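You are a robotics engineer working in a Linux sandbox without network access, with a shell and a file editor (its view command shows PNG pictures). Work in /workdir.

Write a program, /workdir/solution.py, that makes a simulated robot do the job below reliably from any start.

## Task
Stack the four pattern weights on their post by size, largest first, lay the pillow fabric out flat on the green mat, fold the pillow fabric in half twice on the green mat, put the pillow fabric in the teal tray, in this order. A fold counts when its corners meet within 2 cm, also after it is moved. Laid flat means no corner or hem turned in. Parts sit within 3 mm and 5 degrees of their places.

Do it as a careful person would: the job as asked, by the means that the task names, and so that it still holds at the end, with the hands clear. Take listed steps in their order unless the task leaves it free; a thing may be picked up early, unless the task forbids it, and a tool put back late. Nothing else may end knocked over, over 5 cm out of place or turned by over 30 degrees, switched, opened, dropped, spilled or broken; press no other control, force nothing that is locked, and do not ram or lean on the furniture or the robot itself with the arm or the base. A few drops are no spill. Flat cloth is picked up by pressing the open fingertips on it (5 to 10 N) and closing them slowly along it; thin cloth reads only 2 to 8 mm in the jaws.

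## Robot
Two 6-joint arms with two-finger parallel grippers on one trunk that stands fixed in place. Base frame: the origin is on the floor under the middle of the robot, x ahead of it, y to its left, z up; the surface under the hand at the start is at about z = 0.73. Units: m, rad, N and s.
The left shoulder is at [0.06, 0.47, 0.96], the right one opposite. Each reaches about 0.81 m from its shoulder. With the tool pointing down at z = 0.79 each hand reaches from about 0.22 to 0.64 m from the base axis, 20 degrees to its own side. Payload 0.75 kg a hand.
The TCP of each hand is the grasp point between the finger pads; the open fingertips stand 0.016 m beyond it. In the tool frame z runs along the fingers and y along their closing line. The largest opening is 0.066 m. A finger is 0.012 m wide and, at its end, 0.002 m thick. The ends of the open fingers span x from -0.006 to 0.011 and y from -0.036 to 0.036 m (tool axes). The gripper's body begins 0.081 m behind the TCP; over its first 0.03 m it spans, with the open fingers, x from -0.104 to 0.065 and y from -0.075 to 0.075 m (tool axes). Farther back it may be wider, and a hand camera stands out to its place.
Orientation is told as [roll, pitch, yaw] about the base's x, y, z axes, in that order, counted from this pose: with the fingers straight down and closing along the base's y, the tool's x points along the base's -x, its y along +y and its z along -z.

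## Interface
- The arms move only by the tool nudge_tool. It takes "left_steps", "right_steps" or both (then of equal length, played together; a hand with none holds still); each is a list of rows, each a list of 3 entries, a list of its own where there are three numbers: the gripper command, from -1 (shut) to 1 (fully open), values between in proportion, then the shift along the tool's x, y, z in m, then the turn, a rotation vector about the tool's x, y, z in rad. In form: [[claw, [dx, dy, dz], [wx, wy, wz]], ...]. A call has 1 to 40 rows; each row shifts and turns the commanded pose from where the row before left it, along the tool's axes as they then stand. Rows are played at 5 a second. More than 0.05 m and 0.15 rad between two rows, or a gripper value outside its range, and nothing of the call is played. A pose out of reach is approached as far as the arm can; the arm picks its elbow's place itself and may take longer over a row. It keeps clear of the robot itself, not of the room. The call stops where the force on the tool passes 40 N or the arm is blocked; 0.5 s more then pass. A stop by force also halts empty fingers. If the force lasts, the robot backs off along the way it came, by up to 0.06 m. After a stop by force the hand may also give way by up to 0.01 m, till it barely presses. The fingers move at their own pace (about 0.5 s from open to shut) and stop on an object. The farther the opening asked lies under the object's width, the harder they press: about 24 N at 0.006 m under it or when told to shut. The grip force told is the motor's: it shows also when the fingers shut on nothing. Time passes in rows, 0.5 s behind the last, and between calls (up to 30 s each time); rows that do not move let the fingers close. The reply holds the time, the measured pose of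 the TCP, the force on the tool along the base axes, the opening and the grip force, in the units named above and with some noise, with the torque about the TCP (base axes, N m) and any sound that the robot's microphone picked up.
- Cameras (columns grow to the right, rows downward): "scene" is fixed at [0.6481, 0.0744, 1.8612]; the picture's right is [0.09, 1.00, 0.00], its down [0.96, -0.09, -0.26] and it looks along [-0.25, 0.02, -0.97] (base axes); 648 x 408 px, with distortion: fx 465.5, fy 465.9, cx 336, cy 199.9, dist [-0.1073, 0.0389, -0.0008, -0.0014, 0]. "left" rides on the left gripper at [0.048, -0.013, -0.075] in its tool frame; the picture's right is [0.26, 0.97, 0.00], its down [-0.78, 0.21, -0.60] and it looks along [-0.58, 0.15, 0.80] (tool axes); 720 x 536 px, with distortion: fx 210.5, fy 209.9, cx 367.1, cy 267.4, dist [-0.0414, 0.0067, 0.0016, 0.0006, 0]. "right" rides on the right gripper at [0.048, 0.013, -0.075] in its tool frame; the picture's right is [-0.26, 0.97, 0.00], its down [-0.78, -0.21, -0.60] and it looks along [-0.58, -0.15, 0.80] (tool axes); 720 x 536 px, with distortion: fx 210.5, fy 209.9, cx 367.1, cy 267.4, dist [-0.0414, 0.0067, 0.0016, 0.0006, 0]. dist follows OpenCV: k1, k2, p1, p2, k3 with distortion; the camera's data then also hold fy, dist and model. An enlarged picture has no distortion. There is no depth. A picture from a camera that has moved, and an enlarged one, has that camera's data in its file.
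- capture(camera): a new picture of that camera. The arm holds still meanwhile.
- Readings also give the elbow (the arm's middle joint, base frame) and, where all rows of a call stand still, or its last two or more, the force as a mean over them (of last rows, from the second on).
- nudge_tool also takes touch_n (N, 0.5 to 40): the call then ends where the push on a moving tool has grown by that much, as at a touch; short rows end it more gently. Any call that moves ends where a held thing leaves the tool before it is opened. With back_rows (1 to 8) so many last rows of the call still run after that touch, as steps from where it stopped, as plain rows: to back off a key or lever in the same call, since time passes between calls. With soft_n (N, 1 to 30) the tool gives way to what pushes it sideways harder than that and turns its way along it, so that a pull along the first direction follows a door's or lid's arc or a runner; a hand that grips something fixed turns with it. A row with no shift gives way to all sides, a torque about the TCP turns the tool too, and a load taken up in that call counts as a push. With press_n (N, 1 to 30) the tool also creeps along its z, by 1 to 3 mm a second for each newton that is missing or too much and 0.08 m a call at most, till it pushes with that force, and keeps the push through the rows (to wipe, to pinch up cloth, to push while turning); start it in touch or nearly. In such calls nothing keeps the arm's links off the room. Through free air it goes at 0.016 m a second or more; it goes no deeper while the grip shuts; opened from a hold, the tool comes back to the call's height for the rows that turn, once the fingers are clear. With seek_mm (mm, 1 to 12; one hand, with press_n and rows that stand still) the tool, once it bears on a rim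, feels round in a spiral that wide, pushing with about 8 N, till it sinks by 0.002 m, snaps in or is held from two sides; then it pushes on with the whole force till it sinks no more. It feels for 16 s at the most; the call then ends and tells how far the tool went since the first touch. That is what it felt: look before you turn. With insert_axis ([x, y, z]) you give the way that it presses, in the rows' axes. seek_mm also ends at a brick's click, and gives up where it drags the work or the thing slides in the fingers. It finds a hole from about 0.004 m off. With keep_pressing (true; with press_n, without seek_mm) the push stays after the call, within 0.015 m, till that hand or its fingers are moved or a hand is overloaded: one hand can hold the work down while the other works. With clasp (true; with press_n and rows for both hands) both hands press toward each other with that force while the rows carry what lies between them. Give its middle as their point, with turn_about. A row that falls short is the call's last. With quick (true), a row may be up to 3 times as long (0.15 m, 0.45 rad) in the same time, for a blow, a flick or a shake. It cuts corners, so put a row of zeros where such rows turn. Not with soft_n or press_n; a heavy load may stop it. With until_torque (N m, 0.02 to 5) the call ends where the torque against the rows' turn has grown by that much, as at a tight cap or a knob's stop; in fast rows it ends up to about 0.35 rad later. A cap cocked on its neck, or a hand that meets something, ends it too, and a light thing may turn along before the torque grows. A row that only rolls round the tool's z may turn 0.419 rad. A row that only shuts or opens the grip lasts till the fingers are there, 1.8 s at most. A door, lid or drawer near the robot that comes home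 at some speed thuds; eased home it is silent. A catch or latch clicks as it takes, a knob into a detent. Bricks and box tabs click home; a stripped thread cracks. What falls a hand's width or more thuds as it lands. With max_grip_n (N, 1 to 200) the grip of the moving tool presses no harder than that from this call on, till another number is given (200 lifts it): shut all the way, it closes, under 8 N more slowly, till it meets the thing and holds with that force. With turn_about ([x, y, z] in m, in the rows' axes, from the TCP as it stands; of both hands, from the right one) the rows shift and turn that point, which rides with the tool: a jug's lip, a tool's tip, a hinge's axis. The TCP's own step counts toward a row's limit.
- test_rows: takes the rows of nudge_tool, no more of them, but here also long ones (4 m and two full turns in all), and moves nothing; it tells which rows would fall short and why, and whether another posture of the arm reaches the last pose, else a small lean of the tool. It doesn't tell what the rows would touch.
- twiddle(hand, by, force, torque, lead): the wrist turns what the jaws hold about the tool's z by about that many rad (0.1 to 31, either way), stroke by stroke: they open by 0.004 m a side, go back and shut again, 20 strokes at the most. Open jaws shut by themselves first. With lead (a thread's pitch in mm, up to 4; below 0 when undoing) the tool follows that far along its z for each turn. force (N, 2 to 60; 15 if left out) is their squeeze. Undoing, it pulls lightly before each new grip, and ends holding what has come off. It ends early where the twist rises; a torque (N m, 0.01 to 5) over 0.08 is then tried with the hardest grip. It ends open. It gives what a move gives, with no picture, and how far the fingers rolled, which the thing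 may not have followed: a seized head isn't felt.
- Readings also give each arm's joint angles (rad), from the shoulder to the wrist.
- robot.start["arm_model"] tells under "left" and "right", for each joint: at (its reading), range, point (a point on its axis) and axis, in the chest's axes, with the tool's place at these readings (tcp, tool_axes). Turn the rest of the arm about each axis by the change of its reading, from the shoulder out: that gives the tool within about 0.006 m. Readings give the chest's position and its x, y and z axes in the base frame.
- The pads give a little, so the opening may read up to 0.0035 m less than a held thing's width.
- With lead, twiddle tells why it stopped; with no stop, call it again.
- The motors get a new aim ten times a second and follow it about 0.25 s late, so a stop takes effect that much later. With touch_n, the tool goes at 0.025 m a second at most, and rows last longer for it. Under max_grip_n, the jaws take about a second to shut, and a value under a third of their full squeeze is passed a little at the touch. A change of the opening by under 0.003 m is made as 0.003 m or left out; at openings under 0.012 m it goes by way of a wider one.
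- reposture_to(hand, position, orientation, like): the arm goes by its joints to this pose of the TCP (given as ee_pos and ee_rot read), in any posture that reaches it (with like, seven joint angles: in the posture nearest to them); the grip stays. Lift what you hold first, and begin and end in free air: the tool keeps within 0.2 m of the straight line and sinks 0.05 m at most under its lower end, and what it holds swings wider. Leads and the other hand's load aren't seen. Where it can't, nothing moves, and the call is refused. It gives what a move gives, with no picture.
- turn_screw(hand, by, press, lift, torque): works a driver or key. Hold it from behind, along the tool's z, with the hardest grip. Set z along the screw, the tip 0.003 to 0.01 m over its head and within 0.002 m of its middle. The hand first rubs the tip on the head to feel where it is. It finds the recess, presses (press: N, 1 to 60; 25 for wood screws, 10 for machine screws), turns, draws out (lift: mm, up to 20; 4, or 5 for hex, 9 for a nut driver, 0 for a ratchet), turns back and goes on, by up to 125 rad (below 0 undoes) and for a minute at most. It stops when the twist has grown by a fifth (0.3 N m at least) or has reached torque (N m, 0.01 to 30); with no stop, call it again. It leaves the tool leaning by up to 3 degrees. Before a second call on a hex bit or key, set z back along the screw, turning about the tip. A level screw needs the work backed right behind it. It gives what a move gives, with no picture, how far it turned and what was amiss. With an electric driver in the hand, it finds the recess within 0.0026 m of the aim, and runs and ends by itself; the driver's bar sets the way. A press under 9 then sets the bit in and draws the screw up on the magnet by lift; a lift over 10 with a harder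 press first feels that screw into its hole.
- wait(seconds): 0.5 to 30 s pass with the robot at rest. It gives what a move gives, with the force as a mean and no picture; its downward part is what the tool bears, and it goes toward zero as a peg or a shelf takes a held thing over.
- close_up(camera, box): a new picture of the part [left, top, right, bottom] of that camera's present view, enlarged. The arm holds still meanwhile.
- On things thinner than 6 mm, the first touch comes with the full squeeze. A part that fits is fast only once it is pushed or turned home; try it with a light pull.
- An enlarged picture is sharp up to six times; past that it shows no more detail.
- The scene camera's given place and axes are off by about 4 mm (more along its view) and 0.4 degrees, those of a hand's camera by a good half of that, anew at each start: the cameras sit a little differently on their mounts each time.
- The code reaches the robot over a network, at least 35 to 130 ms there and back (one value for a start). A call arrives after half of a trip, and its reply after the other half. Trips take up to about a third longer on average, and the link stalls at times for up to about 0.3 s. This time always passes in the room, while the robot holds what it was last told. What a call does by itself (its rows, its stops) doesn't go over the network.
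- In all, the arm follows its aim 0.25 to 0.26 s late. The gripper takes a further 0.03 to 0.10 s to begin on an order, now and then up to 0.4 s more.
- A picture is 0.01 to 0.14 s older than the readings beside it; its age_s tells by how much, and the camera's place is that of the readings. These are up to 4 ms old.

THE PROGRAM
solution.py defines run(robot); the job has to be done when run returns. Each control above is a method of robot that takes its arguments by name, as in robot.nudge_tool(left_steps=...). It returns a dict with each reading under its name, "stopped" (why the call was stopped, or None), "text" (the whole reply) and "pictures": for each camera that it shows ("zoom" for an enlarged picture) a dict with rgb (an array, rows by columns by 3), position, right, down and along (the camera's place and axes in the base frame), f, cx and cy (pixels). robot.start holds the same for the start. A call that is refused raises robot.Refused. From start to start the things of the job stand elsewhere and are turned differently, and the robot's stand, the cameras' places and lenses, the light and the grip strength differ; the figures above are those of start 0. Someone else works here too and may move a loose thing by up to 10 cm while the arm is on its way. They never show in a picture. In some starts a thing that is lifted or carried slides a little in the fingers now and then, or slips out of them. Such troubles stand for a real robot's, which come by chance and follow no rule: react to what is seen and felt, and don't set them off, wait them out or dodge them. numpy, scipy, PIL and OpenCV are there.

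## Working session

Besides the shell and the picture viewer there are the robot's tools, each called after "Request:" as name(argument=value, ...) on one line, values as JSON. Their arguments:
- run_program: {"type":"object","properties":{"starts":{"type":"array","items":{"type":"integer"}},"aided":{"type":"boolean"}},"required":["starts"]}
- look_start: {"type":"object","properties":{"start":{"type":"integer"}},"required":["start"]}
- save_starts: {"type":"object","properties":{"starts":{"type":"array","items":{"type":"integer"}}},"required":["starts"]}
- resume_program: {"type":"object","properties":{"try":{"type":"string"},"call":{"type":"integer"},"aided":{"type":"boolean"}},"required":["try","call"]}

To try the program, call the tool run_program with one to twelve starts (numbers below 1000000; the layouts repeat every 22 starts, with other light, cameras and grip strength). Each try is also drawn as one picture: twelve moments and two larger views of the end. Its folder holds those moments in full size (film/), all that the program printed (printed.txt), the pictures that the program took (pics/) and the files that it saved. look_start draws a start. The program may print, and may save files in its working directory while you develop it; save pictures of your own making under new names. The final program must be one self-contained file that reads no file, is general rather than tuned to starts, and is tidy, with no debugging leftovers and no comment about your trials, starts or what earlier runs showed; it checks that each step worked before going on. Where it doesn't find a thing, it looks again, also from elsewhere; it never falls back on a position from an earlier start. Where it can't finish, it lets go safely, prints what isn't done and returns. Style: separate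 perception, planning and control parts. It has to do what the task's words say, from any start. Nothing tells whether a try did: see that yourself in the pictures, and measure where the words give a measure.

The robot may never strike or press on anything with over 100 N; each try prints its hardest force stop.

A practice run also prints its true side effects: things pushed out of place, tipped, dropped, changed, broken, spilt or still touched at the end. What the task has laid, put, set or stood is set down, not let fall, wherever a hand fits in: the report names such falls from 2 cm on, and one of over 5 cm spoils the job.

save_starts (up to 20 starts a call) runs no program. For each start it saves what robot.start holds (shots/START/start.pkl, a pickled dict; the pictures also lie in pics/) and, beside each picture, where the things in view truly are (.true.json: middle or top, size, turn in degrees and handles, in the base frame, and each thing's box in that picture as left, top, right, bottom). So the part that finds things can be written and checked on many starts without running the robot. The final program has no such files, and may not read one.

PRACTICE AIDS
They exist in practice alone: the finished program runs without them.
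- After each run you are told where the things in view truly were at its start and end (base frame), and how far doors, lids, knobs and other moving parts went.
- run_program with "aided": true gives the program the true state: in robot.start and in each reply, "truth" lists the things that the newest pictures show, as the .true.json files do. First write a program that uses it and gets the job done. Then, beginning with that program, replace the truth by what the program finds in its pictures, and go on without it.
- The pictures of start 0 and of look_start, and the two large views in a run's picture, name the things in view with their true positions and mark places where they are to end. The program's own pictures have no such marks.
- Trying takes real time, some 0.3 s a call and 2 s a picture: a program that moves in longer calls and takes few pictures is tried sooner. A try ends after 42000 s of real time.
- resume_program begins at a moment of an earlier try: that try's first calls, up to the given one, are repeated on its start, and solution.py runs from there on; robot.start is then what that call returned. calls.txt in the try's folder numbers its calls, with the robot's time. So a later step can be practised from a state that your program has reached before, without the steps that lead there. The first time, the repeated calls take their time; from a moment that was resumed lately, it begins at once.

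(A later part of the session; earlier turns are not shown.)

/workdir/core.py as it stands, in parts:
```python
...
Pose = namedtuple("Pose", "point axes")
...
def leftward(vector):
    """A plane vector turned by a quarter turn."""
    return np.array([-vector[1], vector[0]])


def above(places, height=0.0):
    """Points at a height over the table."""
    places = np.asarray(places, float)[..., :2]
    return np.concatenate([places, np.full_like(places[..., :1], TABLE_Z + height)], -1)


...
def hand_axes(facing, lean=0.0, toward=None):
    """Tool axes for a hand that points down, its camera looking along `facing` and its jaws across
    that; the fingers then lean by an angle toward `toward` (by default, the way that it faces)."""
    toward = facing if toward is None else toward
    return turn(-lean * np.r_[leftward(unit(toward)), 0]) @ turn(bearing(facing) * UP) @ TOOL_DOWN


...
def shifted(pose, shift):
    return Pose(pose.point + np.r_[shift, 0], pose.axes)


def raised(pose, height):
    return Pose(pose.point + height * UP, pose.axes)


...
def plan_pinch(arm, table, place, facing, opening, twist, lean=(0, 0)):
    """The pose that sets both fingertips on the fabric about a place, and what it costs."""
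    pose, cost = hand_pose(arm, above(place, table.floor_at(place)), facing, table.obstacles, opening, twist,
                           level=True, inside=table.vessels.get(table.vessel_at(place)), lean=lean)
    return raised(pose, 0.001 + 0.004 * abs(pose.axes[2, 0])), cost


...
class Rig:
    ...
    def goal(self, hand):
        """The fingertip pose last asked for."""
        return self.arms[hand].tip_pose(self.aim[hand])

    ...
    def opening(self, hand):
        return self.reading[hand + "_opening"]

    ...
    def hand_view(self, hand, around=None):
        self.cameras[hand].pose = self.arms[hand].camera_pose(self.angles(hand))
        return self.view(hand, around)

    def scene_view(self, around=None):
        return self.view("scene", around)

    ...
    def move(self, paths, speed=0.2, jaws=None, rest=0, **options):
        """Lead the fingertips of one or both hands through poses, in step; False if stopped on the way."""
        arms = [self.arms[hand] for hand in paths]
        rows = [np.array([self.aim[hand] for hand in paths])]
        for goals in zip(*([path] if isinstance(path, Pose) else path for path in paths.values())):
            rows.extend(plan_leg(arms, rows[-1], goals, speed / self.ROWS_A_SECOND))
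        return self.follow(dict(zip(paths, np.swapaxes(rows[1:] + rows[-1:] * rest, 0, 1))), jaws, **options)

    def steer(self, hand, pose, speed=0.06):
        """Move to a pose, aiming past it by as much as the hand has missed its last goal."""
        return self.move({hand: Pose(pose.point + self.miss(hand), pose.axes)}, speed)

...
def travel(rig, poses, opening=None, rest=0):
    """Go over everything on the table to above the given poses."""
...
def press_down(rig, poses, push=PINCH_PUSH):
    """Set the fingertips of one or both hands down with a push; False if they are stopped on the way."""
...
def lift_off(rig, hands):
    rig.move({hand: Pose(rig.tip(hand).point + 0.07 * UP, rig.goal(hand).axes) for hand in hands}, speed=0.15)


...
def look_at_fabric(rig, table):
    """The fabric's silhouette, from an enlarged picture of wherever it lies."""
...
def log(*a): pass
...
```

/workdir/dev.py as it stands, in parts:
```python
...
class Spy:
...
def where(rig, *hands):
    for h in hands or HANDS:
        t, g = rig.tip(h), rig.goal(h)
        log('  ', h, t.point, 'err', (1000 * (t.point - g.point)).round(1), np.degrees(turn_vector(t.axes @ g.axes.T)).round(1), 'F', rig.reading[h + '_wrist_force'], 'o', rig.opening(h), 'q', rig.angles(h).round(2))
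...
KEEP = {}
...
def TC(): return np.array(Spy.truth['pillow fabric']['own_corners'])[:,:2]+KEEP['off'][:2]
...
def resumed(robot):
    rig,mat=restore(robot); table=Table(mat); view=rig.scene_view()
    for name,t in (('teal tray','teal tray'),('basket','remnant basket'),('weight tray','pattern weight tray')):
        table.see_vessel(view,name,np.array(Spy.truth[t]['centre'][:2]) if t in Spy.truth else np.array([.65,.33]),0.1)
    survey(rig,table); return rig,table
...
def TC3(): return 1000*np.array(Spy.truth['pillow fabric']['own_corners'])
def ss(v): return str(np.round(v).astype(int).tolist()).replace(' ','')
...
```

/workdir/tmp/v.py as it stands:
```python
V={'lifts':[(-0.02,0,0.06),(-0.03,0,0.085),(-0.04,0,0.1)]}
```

```bash
cd /workdir; cat src/50_rig.py; cat tmp/nt.sh; cat tmp/t3.py; cat tmp/hv.py; cat e38.py
```

```text
# ========================================================================= control

class Rig:
    """The robot, moved by true fingertip poses and seen through calibrated cameras."""

    ROWS_A_SECOND = 5
    ROWS_A_CALL = 40
    # Friction leaves each joint about this far behind its command (rad), and weight this far beyond.
    LAG = np.array([0.003, 0.010, 0.008, 0.002, 0.003, 0.004])
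    DROOP = np.array([0.0, 0.010, 0.008, 0.0, 0.0, 0.0])

    def __init__(self, robot):
        self.robot = robot
        self.reading = start = robot.start
        chest = Pose(np.array(start["chest position"]), np.array(start["chest axes"]).T)
        self.arms = {hand: ArmModel(start["arm_model"][hand], chest) for hand in HANDS}
        self.cameras = {name: View(start["pictures"][name]) for name in ("scene", *HANDS)}
        self.scene = self.cameras["scene"]
        self.command = {hand: self.read_pose(hand) for hand in HANDS}
        self.aim = {hand: self.angles(hand) for hand in HANDS}
        self.lead = {hand: np.zeros(6) for hand in HANDS}
        self.jaws = {hand: FULL_OPENING for hand in HANDS}
        self.adrift = set(HANDS)
        for hand, arm in self.arms.items():
            tool, camera = self.read_pose(hand), self.cameras[hand].pose
            arm.mount = Pose((camera.point - tool.point) @ tool.axes - FINGERTIP, tool.axes.T @ camera.axes)

    # ---- readings

    def read_pose(self, hand):
        axes = Rotation.from_euler("xyz", self.reading[hand + "_ee_rot"]).as_matrix() @ TOOL_DOWN
        return Pose(np.array(self.reading[hand + "_ee_pos"]), axes)

    def angles(self, hand):
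        """The joint angles, refined by the pose reading, which has more digits."""
        arm = self.arms[hand]
        told = np.array(self.reading[hand + "_joint angles"])[arm.JOINTS]
        refined, miss = arm.solve(self.read_pose(hand), told, arm.read_pose, ease=0.0)
        return refined if miss < 3e-4 else told

    def tip(self, hand):
        return self.arms[hand].tip_pose(self.angles(hand))

    def goal(self, hand):
        """The fingertip pose last asked for."""
        return self.arms[hand].tip_pose(self.aim[hand])

    def miss(self, hand):
        return np.clip(self.goal(hand).point - self.tip(hand).point, -0.006, 0.006)

    def opening(self, hand):
        return self.reading[hand + "_opening"]

    def holds(self, hand):
        return self.jaws[hand] < self.opening(hand) - 0.0012

    def push(self, hand):
        """How hard the hand bears down."""
        return self.reading[hand + "_wrist_force"][2]

    # ---- cameras

    def view(self, camera, around):
        """A camera's whole picture, or an enlarged one of the part around some points."""
        if around is None:
            view = View(self.robot.capture(camera=camera)["pictures"][camera])
        else:
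            box = self.cameras[camera].box_around(around)
            view = View(self.robot.close_up(camera=camera, box=box)["pictures"]["zoom"])
        view.pose = self.cameras[camera].pose
        return view

    def hand_view(self, hand, around=None):
        self.cameras[hand].pose = self.arms[hand].camera_pose(self.angles(hand))
        return self.view(hand, around)

    def scene_view(self, around=None):
        return self.view("scene", around)

    # ---- motion

    def move(self, paths, speed=0.2, jaws=None, rest=0, **options):
        """Lead the fingertips of one or both hands through poses, in step; False if stopped on the way."""
        arms = [self.arms[hand] for hand in paths]
        rows = [np.array([self.aim[hand] for hand in paths])]
        for goals in zip(*([path] if isinstance(path, Pose) else path for path in paths.values())):
            rows.extend(plan_leg(arms, rows[-1], goals, speed / self.ROWS_A_SECOND))
        return self.follow(dict(zip(paths, np.swapaxes(rows[1:] + rows[-1:] * rest, 0, 1))), jaws, **options)

    def steer(self, hand, pose, speed=0.06):
        """Move to a pose, aiming past it by as much as the hand has missed its last goal."""
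        return self.move({hand: Pose(pose.point + self.miss(hand), pose.axes)}, speed)

    def set_jaws(self, jaws, rows=1, rest=0, **options):
        """Open or shut the jaws, evenly over some rows, with the arms still."""
        return self.play({hand: [self.command[hand]] * (rows + rest) for hand in jaws}, jaws, rows, **options)

    def follow(self, tracks, jaws=None, **options):
        """Play joint tracks, commanding each joint ahead of its aim by what friction holds it back."""
        for hand in sorted(self.adrift.intersection(tracks)):
            if self.goal(hand).point[2] > TABLE_Z + 0.025:
                self.anchor(hand, self.aim[hand])
        commands = {hand: [] for hand in tracks}
        for hand, track in tracks.items():
            for angles in track:
                self.lead[hand] = np.clip(self.lead[hand] + 3 * (angles - self.aim[hand]), -self.LAG, self.LAG)
                self.aim[hand] = angles
                commands[hand].append(self.arms[hand].read_pose(angles + self.lead[hand] - self.DROOP))
        return self.play(commands, jaws or {}, **options)

    def swing(self, hand, pose):
        """Go to a pose in free air by the joints: rows cannot lead the wrist through its straight posture."""
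        if not self.anchor(hand, self.arms[hand].solve(pose, self.aim[hand] * [1, 1, 1, 0, 1, 0])[0]):
            raise Mishap("an arm cannot take its posture")

    def anchor(self, hand, angles):
        """Set an arm's command outright. Rows are relative to it, and it is unknown at first and after a stop."""
        pose = self.arms[hand].read_pose(angles - self.DROOP)
        orientation = Rotation.from_matrix(pose.axes @ TOOL_DOWN).as_euler("xyz")
        try:
            self.reading = self.robot.reposture_to(hand=hand, position=pose.point.tolist(),
                                                   orientation=orientation.tolist(),
                                                   like=np.insert(angles, 2, 0.0).tolist())
        except self.robot.Refused:
            log('NOTE REFUSED', traceback.format_exc()[-200:].strip().splitlines()[-1])  #dev
            return False
        self.command[hand], self.aim[hand] = pose, angles
        self.adrift.discard(hand)
        return True

    def play(self, commands, jaws, jaw_rows=None, **options):
        """Go through commanded TCP poses; False if stopped by force or by the end of the reach.

        Soft things that settle in the jaws also end a call, so the rest is then played on."""
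        total = len(next(iter(commands.values())))
        widths = {hand: np.interp(np.arange(total) + 1, [0, jaw_rows or total],
                                  [self.jaws[hand], jaws.get(hand, self.jaws[hand])]) for hand in commands}
        self.jaws.update(jaws)
        done = 0
        while done < total:
            rows, origins = self.rows_for(commands, widths, done)
            self.reading = self.robot.nudge_tool(**rows, **options)
            if not self.reading["stopped"] and "out of reach" not in self.reading["text"]:
                done = origins[-1] + 1
                continue
            log('STOP', self.reading["stopped"])  #dev
            self.adrift.update(HANDS)
            settled = re.search(r"row (\d+).*left the tool", self.reading["text"])
            for hand in commands if settled else HANDS:
                self.command[hand] = self.arms[hand].read_pose(self.angles(hand) - self.DROOP)
            if not settled:
                for hand in HANDS:
                    self.aim[hand], self.lead[hand] = self.angles(hand), np.zeros(6)
                return False
            done = origins[min(int(settled[1]), len(origins)) - 1]
        return True

    def rows_for(self, commands, widths, first):
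        """The rows of one call, from a given pose on, and the pose that each row leads toward."""
        rows, origins = {hand + "_steps": [] for hand in commands}, []
        for index in range(first, len(next(iter(commands.values())))):
            legs = {hand: (self.command[hand], poses[index]) for hand, poses in commands.items()}
            parts = 1 + int(max(max(length(end.point - begin.point) / 0.0495,
                                    length(turn_vector(begin.axes.T @ end.axes)) / 0.149)
                                for begin, end in legs.values()))
            if len(origins) + parts > self.ROWS_A_CALL:
                break
            origins += [index] * parts
            for (hand, leg), part in product(legs.items(), range(1, parts + 1)):
                last, pose = self.command[hand], blend(*leg, part / parts)
                rows[hand + "_steps"].append([float(np.clip(2 * widths[hand][index] / FULL_OPENING - 1, -1, 1)),
                                              ((pose.point - last.point) @ last.axes).round(7).tolist(),
                                              turn_vector(last.axes.T @ pose.axes).round(7).tolist()])
                self.command[hand] = pose
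        return rows, origins


#!/bin/bash
for d in /workdir/runs/$1_start*; do echo "== ${d##*/}"; grep -E "NOTE|PINCH|STOP|GAPS|Trace|Error$2" $d/log.txt | sed -E 's/^\[([0-9]+) [0-9]+s [0-9]+r\] */\1 /; s/NOTE //; s/stopped in row [0-9]+ //; s/; the commanded.*//; s/the held thing left the tool/LT/; s/PINCHED (.)[a-z]+ /P\1/' | cut -c1-150 | tr '\n' '|'; echo; done
import sys; sys.path.insert(0,'/workdir')
from ld import *
# t3.py NNN cols width start:first-last ...  (zoom top views only)
ims=[];lab=[]; w=int(sys.argv[3]); reach=float(os.environ.get('R',0.3))
for a in sys.argv[4:]:
    s,rg=a.split(':'); a,b=map(int,rg.split('-')); r=f'{sys.argv[1]}_start{s}'; mat=Rectangle(*state(r)['keep']['mat'])
    for v in views(r):
        if v.kind=='scene_view' and v.focal[0]>560 and a<=v.n<=b:
            t=TopView(v,mat.middle,reach,2*reach/w); im=t.rgb.copy(); f=v.truth.get('pillow fabric')
            if f:
                off=mat.middle-v.truth['green mat']['top'][:2]
                for k,c in enumerate(f['own_corners']):
                    c=np.array(c)+np.r_[off,0]; p=hit_level(v.pose.point,(c-v.pose.point)[None])[0]
                    q=tuple(int(x) for x in ((p-t.origin)/t.step)[::-1]); cv2.circle(im,q,3,(0,0,255),-1); cv2.putText(im,f'{k}:{1000*(c[2]-.73):.0f}',(q[0]+4,q[1]),0,0.45,(0,255,255),1,cv2.LINE_AA)
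            ims.append(im[int(w*.1):int(w*.9)]); lab.append(f'{s}:{v.n}')
sheet(ims,int(sys.argv[2]),labels=lab)
import sys; sys.path.insert(0,'/workdir')
from ld import *
# hv.py NNN cols start:a-b,...  hand views (upright crop) and zoomed scene views, with true corners
ims=[];lab=[]; cols=int(sys.argv[2]); w=1920//cols; R=float(os.environ.get('R',0.13))
for a in sys.argv[3:]:
    *rr,s,ns=a.split(':'); sys.argv[1]=(rr or [sys.argv[1]])[0]; r=glob.glob(f'/workdir/runs/{sys.argv[1]}_start{s}')+glob.glob(f'/workdir/runs/{sys.argv[1]}_start{s}_*'); r=os.path.basename(r[0]); K=state(r)['keep']; V=views(r)
    for n in ns.split(','):
        a,b=map(int,(n.split('-')*2)[:2])
        for v in V:
            if not a<=v.n<=b or (not v.hand and v.focal[0]<560): continue
            f=v.truth.get('pillow fabric'); C=np.array(f['own_corners'])+K['off'] if f else []
            if v.hand:
                im=v.rgb.copy(); Q=[np.ravel(v.pixels(c)) for c in C]
                if np.any(v.distortion): im=im[40:340,170:570]; Q=[q-[170,40] for q in Q]
                Q=[(np.array(im.shape[1::-1])-1-q)*w/im.shape[1] for q in Q]; im=cv2.resize(im[::-1,::-1],(w,w*im.shape[0]//im.shape[1]),interpolation=cv2.INTER_CUBIC)
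            else:
                mid=hit_level(v.pose.point,v.rays(np.array([v.rgb.shape[1::-1]])/2))[0]; span=min(R*2,abs(v.pose.point[2]-.73)*v.rgb.shape[0]/2/v.focal[0]*1.15)
                t=TopView(v,mid,span,2*span/w); im=t.rgb[w//8:-w//8-1,:w].copy(); Q=[((hit_level(v.pose.point,(c-v.pose.point)[None])[0]-t.origin)/t.step)[::-1]-[0,w//8] for c in C]
            for k,(q,c) in enumerate(zip(Q,C)):
                q=tuple(int(x) for x in np.clip(q,-999,9999)); cv2.circle(im,q,2,(0,0,255),-1); cv2.putText(im,f'{k}',(q[0]+3,q[1]-2),0,0.45,(0,255,255),1,cv2.LINE_AA)
            ims.append(im); lab.append(f'{s}:{v.n} {(v.hand or " ")[0]}')
sheet(ims,cols,labels=lab)
def main(robot):
    rig=Rig(robot); table=Table(calibrate(rig)); KEEP.update(limit=V.get('limit',300),again=V.get('again',0),seed=V.get('seed',0)); CHOICES.update(V.get('choices',{})); P.update(V.get('P',{}))
    try:
        if V.get('weights'):
            park(rig); survey(rig,table); stack_weights(rig,table); Q=np.array(Spy.truth['weight post']['centre'])
            log('NOTE W',[ss(1000*(np.array(Spy.truth[n+' pattern weight']['centre'])-[*Q[:2],0.73])) for n in ('large','medium','small','tiny')])
        put_fabric_away(rig,table,[]); log('NOTE DONE',round(Spy.t))
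    except StepFailed as e: log('NOTE FAILED',e)
```

```bash
cd /workdir; cat e55.py; sed -n 1,136p src/30_arm.py; head -12 src/35_reach.py; bash tmp/nt.sh 098
```

```text
def look(rig,tag):
    rig.scene_view(above(np.array([[.45,0],[.46,.01]]))); C=TC3(); D=length(C[:,None]-C[None])
    if D.max()>200:
        j=np.argsort(D[0])[1]; k,l=[i for i in (1,2,3) if i!=j]; log('NOTE',tag,f'0-{j}',ss(C[0]-C[j]),f'{k}-{l}',ss(C[k]-C[l]),'z%d'%(C[:,2].min()-730))
    else: cg(tag)
def main(robot):
    rig,table=resumed(robot); P.update(V.get('P',{})); log('NOTE',str(V).replace("'",'').replace(' ','')); seen=look_at_fabric(rig,table); gaps(); log('NOTE',ss(TC3()[:,:2]))
    ends=np.array([c.place for c in seen.corners()])[np.array([(2,3),(0,1)])].mean(1)
    grips={h:plan_crease(rig.arms[h],table,seen,ends[::int(SIDE[h])],SINGLE_PLEAT,Hold(V.get('in',0.03),0.0,0.0)) for h in HANDS}
    F1=Fold(SINGLE_PLEAT,np.array([0.155,0.435])); way=V.get('way',-1); goal=Rectangle(np.array([0.33 if way<0 else 0.5,V.get('y',0.02)]),None,0.0)
    travel(rig,grips,PLEAT_WIDTH); grips=take_pleats(rig,centre_on_crease(rig,grips),SINGLE_PLEAT,np.zeros(2))
    up,down=plan_trail(grips,F1,goal,way); rig.move(up,speed=0.12,rest=2); look(rig,'up')
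    rig.move(down,speed=0.12,rest=2); look(rig,'down')
    unscoop(rig,HANDS,way*goal.axes[:,0],0.03); seen=look_afresh(rig,table); look(rig,'F1'); log('NOTE at',Spy.n)
    second(rig,table,seen)
def second(rig,table,seen):
    h='left'; ahead=seen.box.axes[:,0]
    pose,cost=plan_pinch(rig.arms[h],table,seen.box.place((V.get('dx',0.),0)),ahead,FULL_OPENING,0.0); log('NOTE cost',round(cost,2),pose.axes[:,2].round(2))
    grips={h:pose}; travel(rig,grips,FULL_OPENING); grips=take_pleats(rig,centre_on_crease(rig,grips),DOUBLE_PLEAT,0.004*ahead); g=grips[h]
    rig.move({h:raised(g,0.24)},speed=0.12,rest=3); look(rig,'up'); rig.hand_view('right')
    drop,drag=0.2,0.1; end=np.array([g.point[0],0.21])
    rig.move({h:[Pose(above(end-[0,s],z),g.axes) for s,z in ((drop+drag,0.24),(drop+drag,drop),(drop+drag-0.07,drop-0.02),(drag+0.02,0.08),(drag-0.03,0.02),(0,0.008))]},speed=0.12,rest=2); look(rig,'down')
    unscoop(rig,[h],np.array([0,1.]),0.03); look_afresh(rig,table); look(rig,'F2')
# ======================================================================== planning

class ArmModel:
    """One arm's kinematics, both as its motors read and as it truly stands."""

    JOINTS = [0, 1, 3, 4, 5, 6]
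    LEAST_ELBOW_BEND = 0.45
    STIFFNESS = np.array([400.0, 400.0, 400.0, 100.0, 100.0, 10.0])  # N m / rad
    # Expected size of each error: joint zeros, sag per lever, base shift and turn, camera shift and turn.
    ERROR_SIZES = np.repeat([0.015, 0.05, 0.02, 0.01, 0.015, 0.002, 0.003], [3, 3, 6, 3, 3, 3, 3])

    def __init__(self, told, chest):
        self.zero = np.array(told["at"])[self.JOINTS]
        self.limits = np.array(told["range"])[self.JOINTS].T + [[0.025], [-0.025]]
        self.limits[0, 2] = self.LEAST_ELBOW_BEND
        self.pivots = chest.point + np.array(told["point"])[self.JOINTS] @ chest.axes.T
        self.spindles = unit(np.array(told["axis"])[self.JOINTS] @ chest.axes.T)
        self.tool = Pose(chest.point + chest.axes @ told["tcp"],
                         turn(turn_vector(chest.axes @ np.array(told["tool_axes"]).T)))
        self.shoulder = self.pivots[1]
        self.hand_length = length(self.tool.point - self.pivots[4]) + FINGERTIP[2]
        self.errors = np.zeros(len(self.ERROR_SIZES))
        self.mount = None
        self.sightings = []

    def chain(self, angles):
        """The TCP as the motors read it, with each joint's pivot and axis."""
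        axes, shift, pivots, spindles = np.eye(3), np.zeros(3), [], []
        for pivot, spindle, angle in zip(self.pivots, self.spindles, angles - self.zero):
            pivots.append(axes @ pivot + shift)
            spindles.append(axes @ spindle)
            axes = axes @ turn(spindle * angle)
            shift = pivots[-1] - axes @ pivot
        return Pose(axes @ self.tool.point + shift, axes @ self.tool.axes), np.array(pivots), np.array(spindles)

    def read_pose(self, angles):
        return self.chain(angles)[0]

    def tip_pose(self, angles, errors=None):
        """The true pose of the point between the fingertips."""
        errors = self.errors if errors is None else errors
        tool, pivots, spindles = self.chain(angles)
        arms = (tool.point + pivots[4]) / 2 - pivots
        levers = spindles[:, 1] * arms[:, 0] - spindles[:, 0] * arms[:, 1]
        tool = self.read_pose(angles + errors[:6] + errors[6:12] * levers)
        base = turn(errors[15:18])
        tip = tool.point + tool.axes @ FINGERTIP
        return Pose(self.shoulder + errors[12:15] + base @ (tip - self.shoulder), base @ tool.axes)

    def camera_pose(self, angles, errors=None):
        errors = self.errors if errors is None else errors
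        tip = self.tip_pose(angles, errors)
        return Pose(tip.point + tip.axes @ (self.mount.point + errors[18:21]),
                    tip.axes @ turn(errors[21:]) @ self.mount.axes)

    def calibrate(self, angles, camera):
        """Add one true pose of the hand's camera, and fit the errors to all poses so far."""
        self.sightings.append((angles, camera))

        def misfit(scaled):
            parts = [scaled]
            for posture, seen in self.sightings:
                model = self.camera_pose(posture, scaled * self.ERROR_SIZES)
                miss = np.r_[(model.point - seen.point) / 3e-4, turn_vector(model.axes @ seen.axes.T) / 1e-3]
                parts.append(miss / (1 + miss @ miss / 25) ** 0.25)
            return np.concatenate(parts)

        fit = least_squares(misfit, self.errors / self.ERROR_SIZES, method="lm", ftol=1e-4)
        self.errors = fit.x * self.ERROR_SIZES

    def solve(self, goal, seed, forward=None, ease=0.004):
        """Joint angles near the seed that bring the fingertips to a pose, and how far they miss it.

        The ease trades a little of the hand's lean for a quiet forearm where the wrist is straight."""
        forward = forward or self.tip_pose
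        angles = np.array(seed, float)
        weights = np.repeat([1.0, 0.1], 3)
        roll = ease * np.eye(6)[3]
        for _ in range(40):
            pose = forward(angles)
            miss = weights * np.r_[goal.point - pose.point, turn_vector(goal.axes @ pose.axes.T)]
            _, pivots, spindles = self.chain(angles)
            slopes = np.vstack([weights[:, None] * np.c_[np.cross(spindles, pose.point - pivots), spindles].T, roll])
            for _ in range(2):
                step = np.linalg.solve(slopes.T @ slopes + 1e-5 * np.eye(6), slopes.T @ np.r_[miss, -roll @ angles])
                slopes[:, np.where(step > 0, angles >= self.limits[1], angles <= self.limits[0])] = 0
            moved = np.clip(angles + step * min(1, 0.4 / max(np.abs(step).max(), 1e-9)), *self.limits)
            if np.abs(moved - angles).max() < 1e-4:
                break
            angles = moved
        return angles, float(length(miss))

    def pressing(self, pose, seed, push):
        """The pose to aim at, so that the soft joints press the fingertips straight down where they stand."""
        angles = self.solve(pose, seed)[0]
        _, pivots, spindles = self.chain(angles)
        return self.tip_pose(angles - push * np.cross(spindles, pose.point - pivots)[:, 2] / self.STIFFNESS)

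    def overreach(self, point, axes):
        """By how much the wrist would have to go beyond its reach."""
        lowest = self.limits[1, 1] - 0.025
        stretched = [(lowest, bend) for bend in np.linspace(1.7, 0.7, 6)] + [(lowest - k / 6, 0.7) for k in range(1, 8)]
        tips = [self.tip_pose(np.array([bearing(self.outward(point)), lift, bend, 0, 0.5, 0])) for lift, bend in stretched]
        farthest = np.array([tip.point - self.hand_length * tip.axes[:, 2] for tip in tips]) - self.shoulder
        wrist = point - self.hand_length * axes[..., 2] - self.shoulder
        return length(wrist[..., :2]) - np.interp(wrist[..., 2], farthest[:, 2], length(farthest[:, :2]))

    def within(self, place, radius):
        """A place, drawn in toward the shoulder if it lies farther out than a radius."""
        return self.shoulder[:2] + self.outward(place) * min(radius, length(place[:2] - self.shoulder[:2]))

    def outward(self, place):
        return unit(np.asarray(place)[:2] - self.shoulder[:2])


def plan_leg(arms, angles, goals, stride):
    """Rows of joint angles that lead arms straight to their goals, in step.

    The rows lie closer together where the big joints would turn too fast to keep up with each other."""
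    legs = [(arm.tip_pose(start), goal) for arm, start, goal in zip(arms, angles, goals)]
    count = max(max(length(end.point - begin.point) / stride, length(turn_vector(begin.axes.T @ end.axes)) / 0.125, 1)
                for begin, end in legs)
    rows = [angles]
    for share in np.linspace(0, 1, int(count + 1.95))[1:]:
        rows.append([arm.solve(blend(*leg, share), seed)[0] for arm, leg, seed in zip(arms, legs, rows[-1])])
    clock = np.r_[0, np.cumsum(np.maximum(np.abs(np.diff(rows, axis=0))[..., :3].max((1, 2)) / 0.14, 1))]
    return interp1d(clock, rows, axis=0)(np.linspace(0, clock[-1], int(clock[-1] + 1.8))[1:])


def hand_axes(facing, lean=0.0, toward=None):
    """Tool axes for a hand that points down, its camera looking along `facing` and its jaws across
    that; the fingers then lean by an angle toward `toward` (by default, the way that it faces)."""
    toward = facing if toward is None else toward
    return turn(-lean * np.r_[leftward(unit(toward)), 0]) @ turn(bearing(facing) * UP) @ TOOL_DOWN


def hand_shape(opening):
    """Points on the outside of a hand, from the point between its fingertips, in tool axes."""
    halves = [(0.005 + 0.38 * back, opening / 2 + 0.002 + 0.42 * back, back) for back in np.linspace(0, 0.063, 8)]
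    halves += [(0.022, 0.076, 0.09), (0.022, 0.05, 0.09), (0.0, 0.076, 0.09), (0.035, 0.035, 0.19)]
    points = [(a * x, b * y, -back) for x, y, back in halves for a, b in product((-1, 1), repeat=2)]
    camera_and_mount = [(0.04, 0.089), (0.06, 0.089), (-0.075, 0.122), (-0.105, 0.11), (-0.118, 0.135)]
    return np.array(points + [(x, y, -back) for x, back in camera_and_mount for y in (-0.024, 0, 0.024)])


def clearance(obstacles, points, inside=None):
    """How far points lie from the nearest obstacle; the one given as `inside` is hollow."""
    least = np.full(points.shape[:-1], 1.0)
== 098_start7
136 {}|138 GAPS [430, 312, 435, 308, 535, 529]|138 [[268,-282],[269,148],[581,152],[576,-283]]|141 axis 0.87 0 -0.04|142 axis 0.76 -2 -0.04|145 Pl0.0023|145 Pr0.0023|147 up 0-3 [-32,-9,-6] 1-2 [-3,-12,-3] z17|149 down 0-3 [-2,-7,-3] 1-2 [-4,-9,-2] z1|156 F1 0-3 [-2,-7,-2] 1-2 [-4,-9,-1] z1|156 at 156|156 cost 0.0 [-0. -0. -1.]|159 axis 0.69 5 -0.04|162 Pl0.0034|164 up[51,[20,0,44],[-14,15,44],[-6,17,38],[0,-33,47]]|167 down[56,[24,-6,1],[-31,6,0],[-4,8,1],[11,-10,3]]|174 F2[56,[24,-6,1],[-31,6,0],[-4,8,1],[11,-10,3]]|
```

```bash
cd /workdir; cat > e59.py <<'EOF'
def near(c): return above(np.array([c-0.05,c+0.05]))
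def shot(rig,h,tag,c):
    rig.hand_view(h); C=TC3(); mv=KEEP['mv']; o=1000*np.r_[KEEP['off'][:2]-c,-.73]
    log('NOTE',tag,ss(C[mv[0]]+o),ss(C[mv[1]]+o),'o%.1f'%(1000*rig.opening(h)))
def jaw_pose(lower,d,lean,opening,side=1):
    axes=hand_axes(side*leftward(d),lean,d); n=axes[:,1]*np.sign(axes[2,1])
    return Pose(lower+opening/2*n,axes)
def main(robot):
    rig,table=resumed(robot); log('NOTE',str(V).replace("'",'').replace(' ','')); h='right'
    seen=look_at_fabric(rig,table); KEEP['mv']=mv=sorted(np.argsort(TC()[:,1])[:2]); a,u=seen.box.axes.T; w=-a
    Q=TC()[mv]; c=(Q@u).max()*u+(Q@w).min()*w
    wide,narrow=V.get('ruck',(0.066,0.042)); out=V.get('out',0.004)
    pose,cost=plan_pinch(rig.arms[h],table,c+V.get('inset',0.006)*u+(wide/2-out)*w,u,wide,0.0); log('NOTE cost',round(cost,2))
    travel(rig,{h:pose},wide); press_down(rig,{h:pose},V.get('push',7.0)); shot(rig,h,'down',c)
    rig.move({h:shifted(rig.goal(h),(wide-narrow)/2*w)},speed=0.01,jaws={h:narrow}); shot(rig,h,'ruck',c)
    lift_off(rig,[h]); shot(rig,h,'off',c)
    spot=c+(wide-out-narrow/2)*w+V.get('deep',0.016)*u; lean=V.get('lean',0.85)
    B=lambda back,z: jaw_pose(above(spot-back*u,z),u,lean,V.get('open',0.05),V.get('side',1))
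    rig.move({h:B(0.03,0.06)},speed=0.15,jaws={h:V.get('open',0.05)}); rig.move({h:B(0.035,0.005)},speed=0.1,rest=1); where(rig,h); shot(rig,h,'ready',c); log('NOTE at',Spy.n)
    rig.steer(h,B(0.0,0.003),0.04); where(rig,h); shot(rig,h,'in',c)
    g=rig.goal(h); n=g.axes[:,1]*np.sign(g.axes[2,1]); rig.move({h:Pose(g.point-(V.get('open',0.05)/2-0.003)*n,g.axes)},speed=0.025,jaws={h:0.0015},rest=3); shot(rig,h,'shut',c)
    rig.move({h:raised(rig.goal(h),0.04)},speed=0.06,rest=1); shot(rig,h,'up',c); rig.scene_view(near(c)); log('NOTE at',Spy.n)
EOF
./v.sh e59.py '{}' 098_start7:156; sed -n 1,232p src/20_fabric_view.py
```

```text
def tint(rgb):
    """How far colours lie from green toward magenta: about 0 for grey, and the same in light and shade."""
    light = np.log(cv2.GaussianBlur(np.float32(rgb), (0, 0), 1.0) + 12)
    return light @ np.float32([1, -2, 1])


def orange_coloured(rgb):
    hue, saturation, _ = hue_saturation_value(rgb)
    return (hue > 5) & (hue < 28) & (saturation > 0.4) & (tint(rgb) > 0.13)


def print_of(rgb):
    """The print's figure: high on its lavender leaves, low on its orange ground."""
    light = np.log(np.float32(rgb) + 12)
    return cv2.GaussianBlur(light[..., 2] - light[..., 0], (0, 0), 1.5)


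def printed(top):
    """Where a map shows the orange and lavender print."""
    _, saturation, value = hue_saturation_value(top.rgb)
    tints, orange = tint(top.rgb), orange_coloured(top.rgb)
    if top.area(orange) < 2e-4:
        return np.zeros_like(orange)
    bright = value > 0.4 * np.median(value[orange])
    mask = (tints > np.median(tints[orange]) - 0.27) & (bright | (saturation > 0.35))
    mask &= cv2.dilate(np.uint8(orange & bright), top.disc(0.036)) > 0
    return top.opened(top.closed(mask, 0.003), 0.003)


def fabric_patches(top):
    """The parts of a map that show the print, largest first."""
    return top.patches(printed(top), 4e-4)


def mirror_line(view, place, across):
    """How far the fabric's middle line passes from a place, in a direction across it; None if it does not show.

    The print is mirrored about that line."""
    top = TopView(view, place, 0.09, 0.001, 0.002)
    figure, shown = print_of(top.rgb), cv2.erode(np.uint8(printed(top)), top.disc(0.004))
    layers, matches = np.dstack([figure, shown]), []
    for slant in np.linspace(-0.16, 0.16, 9):
        axes = heading(bearing(across) + slant + np.array([0, np.pi / 2]))
        strip = top.sample(place[:2] + 0.001 * np.moveaxis(np.mgrid[-60:61, -50:51:2], 0, -1) @ axes, layers)
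        for offset in range(-25, 26):
            ahead, behind = strip[63 + offset:96 + offset], strip[25 + offset:58 + offset][::-1]
            both = ahead[..., 1] * behind[..., 1] > 0.99
            if both.sum() > 250:
                matches.append((np.corrcoef(ahead[both, 0], behind[both, 0])[0, 1], offset, slant))
    score, offset, slant = max(matches, default=(0, 0, 0))
    log('NOTE axis', round(score, 2), offset, round(slant, 2))  #dev
    return 0.001 * offset if score > 0.6 else None


Tip = namedtuple("Tip", "place inward angle")


def hem_corners(right, left, way):
    """The corners at the ends of a far (1) or a near (-1) hem, by the hand on their side."""
    across = unit(left - right)
    return {hand: Tip(place, unit(way * leftward(across) - SIDE[hand] * across), np.pi / 2)
            for hand, place in (("right", right), ("left", left))}


class Silhouette:
    """The fabric's outline on the table."""

    SPACING = 0.002
    HEMS = {-1: (0, 3), 1: (1, 2)}  # the near and the far one, as lines from a right corner to a left one
    DIAGONALS = ((0, 2), (1, 3))
    OPEN_CORNER = 0.026  # the most bluntness that an open corner shows

    def __init__(self, top, patch):
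        self.top = top
        self.area = top.area(patch)
        self.middle = top.places[patch].mean(0)
        rim = ndimage.gaussian_filter1d(top.outline(patch), 1.5, axis=0, mode="wrap")
        run = np.r_[0, np.cumsum(length(np.diff(rim, axis=0)))]
        self.rim = np.stack([np.interp(np.arange(0, run[-1], self.SPACING), run, part) for part in rim.T], -1)
        self.box = Rectangle.around(self.rim)

    def depth(self, place):
        """How far a place lies inside the outline; negative outside."""
        return cv2.pointPolygonTest(np.float32(self.rim), (float(place[0]), float(place[1])), True)

    def stretch(self, place, distance):
        """The rim from a place on for some way: anticlockwise, or back if the distance is negative."""
        steps = np.arange(int(abs(distance) / self.SPACING) + 1) * int(np.sign(distance))
        return self.rim[(np.argmin(length(self.rim - place)) + steps) % len(self.rim)]

    def tip_at(self, place):
        ahead, behind = (unit(self.stretch(place, way)[-1] - place) for way in (0.045, -0.045))
        angle = (bearing(behind) - bearing(ahead)) % (2 * np.pi)
        return Tip(place, heading(bearing(ahead) + angle / 2), angle)

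    def tip_toward(self, direction):
        return self.tip_at(self.rim[np.argmax(self.rim @ direction)])

    def tips(self):
        """The outline's pointed places, anticlockwise."""
        angles = np.array([self.tip_at(place).angle for place in self.rim])
        sharpest = angles == ndimage.minimum_filter1d(angles, 31, mode="wrap")
        return [self.tip_at(place) for place in self.rim[sharpest & (angles < 2.3)]]

    def corners(self):
        """The four outermost tips: near right, far right, far left, near left."""
        return [self.tip_toward(outward) for outward in self.box.diagonals]

    def nearest(self, place):
        return self.rim[np.argmin(length(self.rim - place[:2]))]

    def rim_toward(self, direction):
        """Where a line from the middle leaves the outline."""
        return self.rim[np.argmax(unit(self.rim - self.middle) @ direction)]

    def hem(self, way):
        """The corners of the far (1) or the near (-1) hem, by the hand on their side."""
        return hem_corners(*(self.corners()[index].place for index in self.HEMS[way]), way)

    def bluntness(self, place, outward):
        """How broad a corner's very end is: a corner that is turned in or under ends in a straight edge."""
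        end = self.rim[length(self.rim - place) < 0.05] - place
        ways = heading(bearing(outward) + np.linspace(-0.2, 0.2, 5))
        return max(np.ptp(end[end @ way > (end @ way).max() - 0.003] @ leftward(way)) for way in ways)

    def corner_print(self, index):
        """The print in a corner by the millimetre, from 4 mm inside its hems on; rows run along the long one."""
        hems = [self.stretch(self.corners()[index].place, way * (-1) ** index)[12:] for way in (-0.07, 0.07)]
        axes = np.array([unit(hem[-1] - hem[0]) for hem in hems])
        normals = leftward(axes.T).T
        meeting = np.linalg.lstsq(normals, np.sum(normals * np.mean(hems, axis=1), axis=1), rcond=None)[0]
        return print_of(self.top.sample(meeting + 0.001 * np.moveaxis(np.mgrid[4:50, 4:50], 0, -1) @ axes))

    def open_corners(self):
        """Which corners lie open. The print is mirrored, so an open corner shows the same figure as another."""
        prints = [self.corner_print(index) for index in range(4)]
        likeness = [max(cv2.matchTemplate(other, own[3:-3, 3:-3], cv2.TM_CCOEFF_NORMED).max()
                        for other in prints if other is not own) for own in prints]
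        bluntness = [self.bluntness(corner.place, outward) for corner, outward in zip(self.corners(), self.box.diagonals)]
        return (np.array(likeness) > 0.55) & (np.array(bluntness) < self.OPEN_CORNER)

    def shortfall(self, line):
        """By how much two corners lie nearer to each other than on the flat fabric."""
        flat, corners = Rectangle(self.middle, FABRIC_SIZE, 0.0).corners, self.corners()
        return length(flat[line[0]] - flat[line[1]]) - length(corners[line[0]].place - corners[line[1]].place)

    def worst_shortfall(self):
        return max(self.shortfall((index - 1, index)) for index in range(4))

    def skew(self):
        """1 if the diagonal from the near right corner is the longer one, or else -1."""
        return 1 if self.shortfall(self.DIAGONALS[0]) < self.shortfall(self.DIAGONALS[1]) else -1

    def disorder(self, way):
        """Zero for a far (1) or near (-1) hem that lies at full length with open corners, and more the worse it lies."""
        line = self.HEMS[way]
        return 0.03 * np.sum(~self.open_corners()[list(line)]) + max(self.shortfall(line) - 0.02, 0)

    def deepest_dent(self):
        """How far the rim falls back behind the straight lines from corner to corner."""
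        places = np.array([corner.place for corner in self.corners()])
        return max(-self.depth(place) for place in np.linspace(places, np.roll(places, 1, axis=0), 30).reshape(-1, 2))

    def is_spread(self):
        return self.area > 0.09 and min(map(self.shortfall, self.HEMS.values())) < 0.075

    def is_flat(self):
        return (self.area > 0.972 * FABRIC_SIZE.prod() and self.open_corners().all() and self.deepest_dent() < 0.017
                and self.worst_shortfall() < 0.02)


def tip_near(view, tip, spread=0.022):
    """A tip of the fabric as a closer picture shows it, and whether it lies open; as it was, if it is not to be seen."""
    top = TopView(view, tip.place, 0.13, 0.001, 0.002)
    for patch in fabric_patches(top)[:1]:
        seen = Silhouette(top, patch)
        near = seen.rim[length(seen.rim - tip.place) < spread]
        if len(near):
            place = near[np.argmin(near @ tip.inward)]
            log('blunt', seen.bluntness(place, -tip.inward))  #dev
            return tip._replace(place=place), seen.bluntness(place, -tip.inward) < seen.OPEN_CORNER
    return tip, False


def upper_corner(top, figure, corner):
    """Where the uppermost layer ends near a corner of the folded fabric, whose long hems run across the table,
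    by the figure that the print shows in a corner; None if that figure is not there."""
    edges = sorted(bearing(corner.inward) + np.array([-np.pi / 4, np.pi / 4]), key=lambda edge: abs(np.cos(edge)))
    matches = []
    for skew in np.linspace(-0.3, 0.3, 11):
        places = corner.place + 0.001 * np.moveaxis(np.mgrid[-12:95, -12:95], 0, -1) @ heading(edges + skew)
        scores = cv2.matchTemplate(print_of(top.sample(places))[4:, 4:], figure, cv2.TM_CCOEFF_NORMED)
        matches.append((scores.max(), places[np.unravel_index(np.argmax(scores), scores.shape)]))
    score, place = max(matches, key=lambda match: match[0])
    log('NOTE ncc', round(float(score), 2), top_error(place))  #dev
    return place if score > 0.65 else None


def fabric_extent(view):
    """A rectangle around the fabric, wherever it is on the table; None if it is not to be seen."""
    top = TopView(view, (0.5, 0.0), 0.75, 0.002, 0.02)
    patches = [patch for patch in fabric_patches(top) if top.area(patch) > 0.004]
    return Rectangle.around(top.outline(patches[0])) if patches else None


# The lowest point of hanging fabric, and the bearing along which the fabric lies flat just above it.
HangingTip = namedtuple("HangingTip", "point plane")


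def hanging_tip(views, region, heights):
    """The lowest tip of fabric that hangs over a region, between two heights, as all the pictures
    allow it; None if none hangs there."""
    step = 0.003
    local = np.array(list(product(*(np.arange(-half, half + step / 2, step) for half in region.size / 2))))
    points = np.array([above(region.place(local), height) for height in np.arange(*heights, step)])
    masks = [cv2.erode(cv2.dilate(255 * np.uint8(orange_coloured(view.rgb)), np.ones((13, 13))), np.ones((9, 9)))
             for view in views]
    filled = np.all([view.sample(points, mask) > 127 for view, mask in zip(views, masks)], axis=0)
    levels = np.nonzero(filled.any(1))[0]
    levels = max(np.split(levels, 1 + np.nonzero(np.diff(levels) * step > 0.025)[0]), key=len)
    if len(levels) * step < 0.015:
        return None
    lowest, body = points[levels[0]][filled[levels[0]]][0], points[filled]
    end = body[(length(body - lowest) < 0.05) & (body[:, 2] < lowest[2] + 0.023), :2]
    middle = body[length(body - lowest) < 0.025, :2].mean(0)
    sights = np.array([bearing(middle - view.pose.point[:2]) for view in views])
    widths = np.ptp(end @ leftward(heading(sights).T), axis=0)
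    planes = np.linspace(0, np.pi, 36, endpoint=False)
    misfit = length(0.004 + 0.044 * np.abs(np.sin(planes[:, None] - sights)) - widths)
    return HangingTip(np.r_[middle, lowest[2]], planes[np.argmin(misfit)])
```

Request:
resume_program(try="098_start7", call=156, aided=true)

```text
start 7: the program ran to its end; ended at 240 s after 22 calls; force stops 0; side effects: none; picture: runs/104_start7/film.png
truly, at the start (base frame, m): weight post middle [0.573, -0.366, 0.772], turned 131.0 degrees; large pattern weight middle [0.403, -0.447, 0.744], turned -94.0 degrees; medium pattern weight middle [0.324, -0.37, 0.744], turned 111.0 degrees; small pattern weight middle [0.325, -0.443, 0.744], turned 1.0 degrees; tiny pattern weight middle [0.408, -0.371, 0.744], turned -94.0 degrees; pillow fabric middle [0.65, 0.318, 0.753], its own corners [[0.746, 0.395, 0.745], [0.574, 0.422, 0.739], [0.54, 0.251, 0.739], [0.741, 0.222, 0.747]], 27% lying open; green mat top [0.475, -0.025, 0.73], turned 90.0 degrees; fabric tray top [0.394, 0.366, 0.734], turned -94.0 degrees; pattern weight tray middle [0.358, -0.414, 0.736], turned -94.0 degrees; teal tray middle [0.394, 0.366, 0.75], turned -94.0 degrees; remnant basket middle [0.65, 0.315, 0.76], turned -100.0 degrees
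truly, at the end (base frame, m): weight post middle [0.573, -0.366, 0.772], turned 131.0 degrees; large pattern weight middle [0.403, -0.447, 0.744], turned -94.0 degrees; medium pattern weight middle [0.324, -0.37, 0.744], turned 111.0 degrees; small pattern weight middle [0.325, -0.443, 0.744], turned 1.0 degrees; tiny pattern weight middle [0.408, -0.371, 0.744], turned -94.0 degrees; pillow fabric middle [0.406, 0.007, 0.732], its own corners [[0.475, -0.217, 0.731], [0.472, 0.219, 0.731], [0.476, 0.228, 0.732], [0.478, -0.21, 0.731]], 53% lying open; green mat top [0.475, -0.025, 0.73], turned 90.0 degrees; fabric tray top [0.394, 0.366, 0.734], turned -94.0 degrees; pattern weight tray middle [0.358, -0.414, 0.736], turned -94.0 degrees; teal tray middle [0.394, 0.366, 0.75], turned -94.0 degrees
```

```bash
cd /workdir; bash tmp/nt.sh 104; grep -E "right " runs/104_start7/log.txt | cut -c1-170; R=0.1 python3 tmp/hv.py 104 4 7:160-180
```

```text
== 104_start7
158 {}|160 cost 0.0|164 down [-1,-6,1] [2,2,0] o65.7|166 ruck [-21,-5,1] [-19,4,1] o42.9|168 off [0,-6,1] [3,1,1] o42.8|171 ready [0,-6,1] [3,1,1] o48.8|171 at 171|173 in [0,-6,1] [3,1,1] o48.8|175 shut [0,-6,1] [3,1,1] o2.1|177 up [0,-6,1] [3,1,1] o2.1|178 at 178|
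[163 224s 14r]    right [ 0.4375 -0.1937  0.7317] err [0.1 0.1 5.5] [ 0.1 -0.3  0. ] F [-4.0, -3.2, 11.1] o 0.0657 q [ 0.62  0.74  1.54 -0.02  0.88 -0.96]
[170 232s 37r]    right [ 0.4276 -0.2001  0.757 ] err [-0.9 -1.2 -1.4] [-0.1 -0.   0.5] F [-3.4, -2.0, 1.7] o 0.0488 q [ 0.43  0.59  1.81  0.64  0.7  -3.04]
[172 234s 39r]    right [ 0.4283 -0.1639  0.7543] err [-0.8 -0.7 -3.2] [-0.3  0.2  0.1] F [-3.3, -2.5, 2.7] o 0.0488 q [ 0.49  0.64  1.75  0.69  0.69 -3.03]
```

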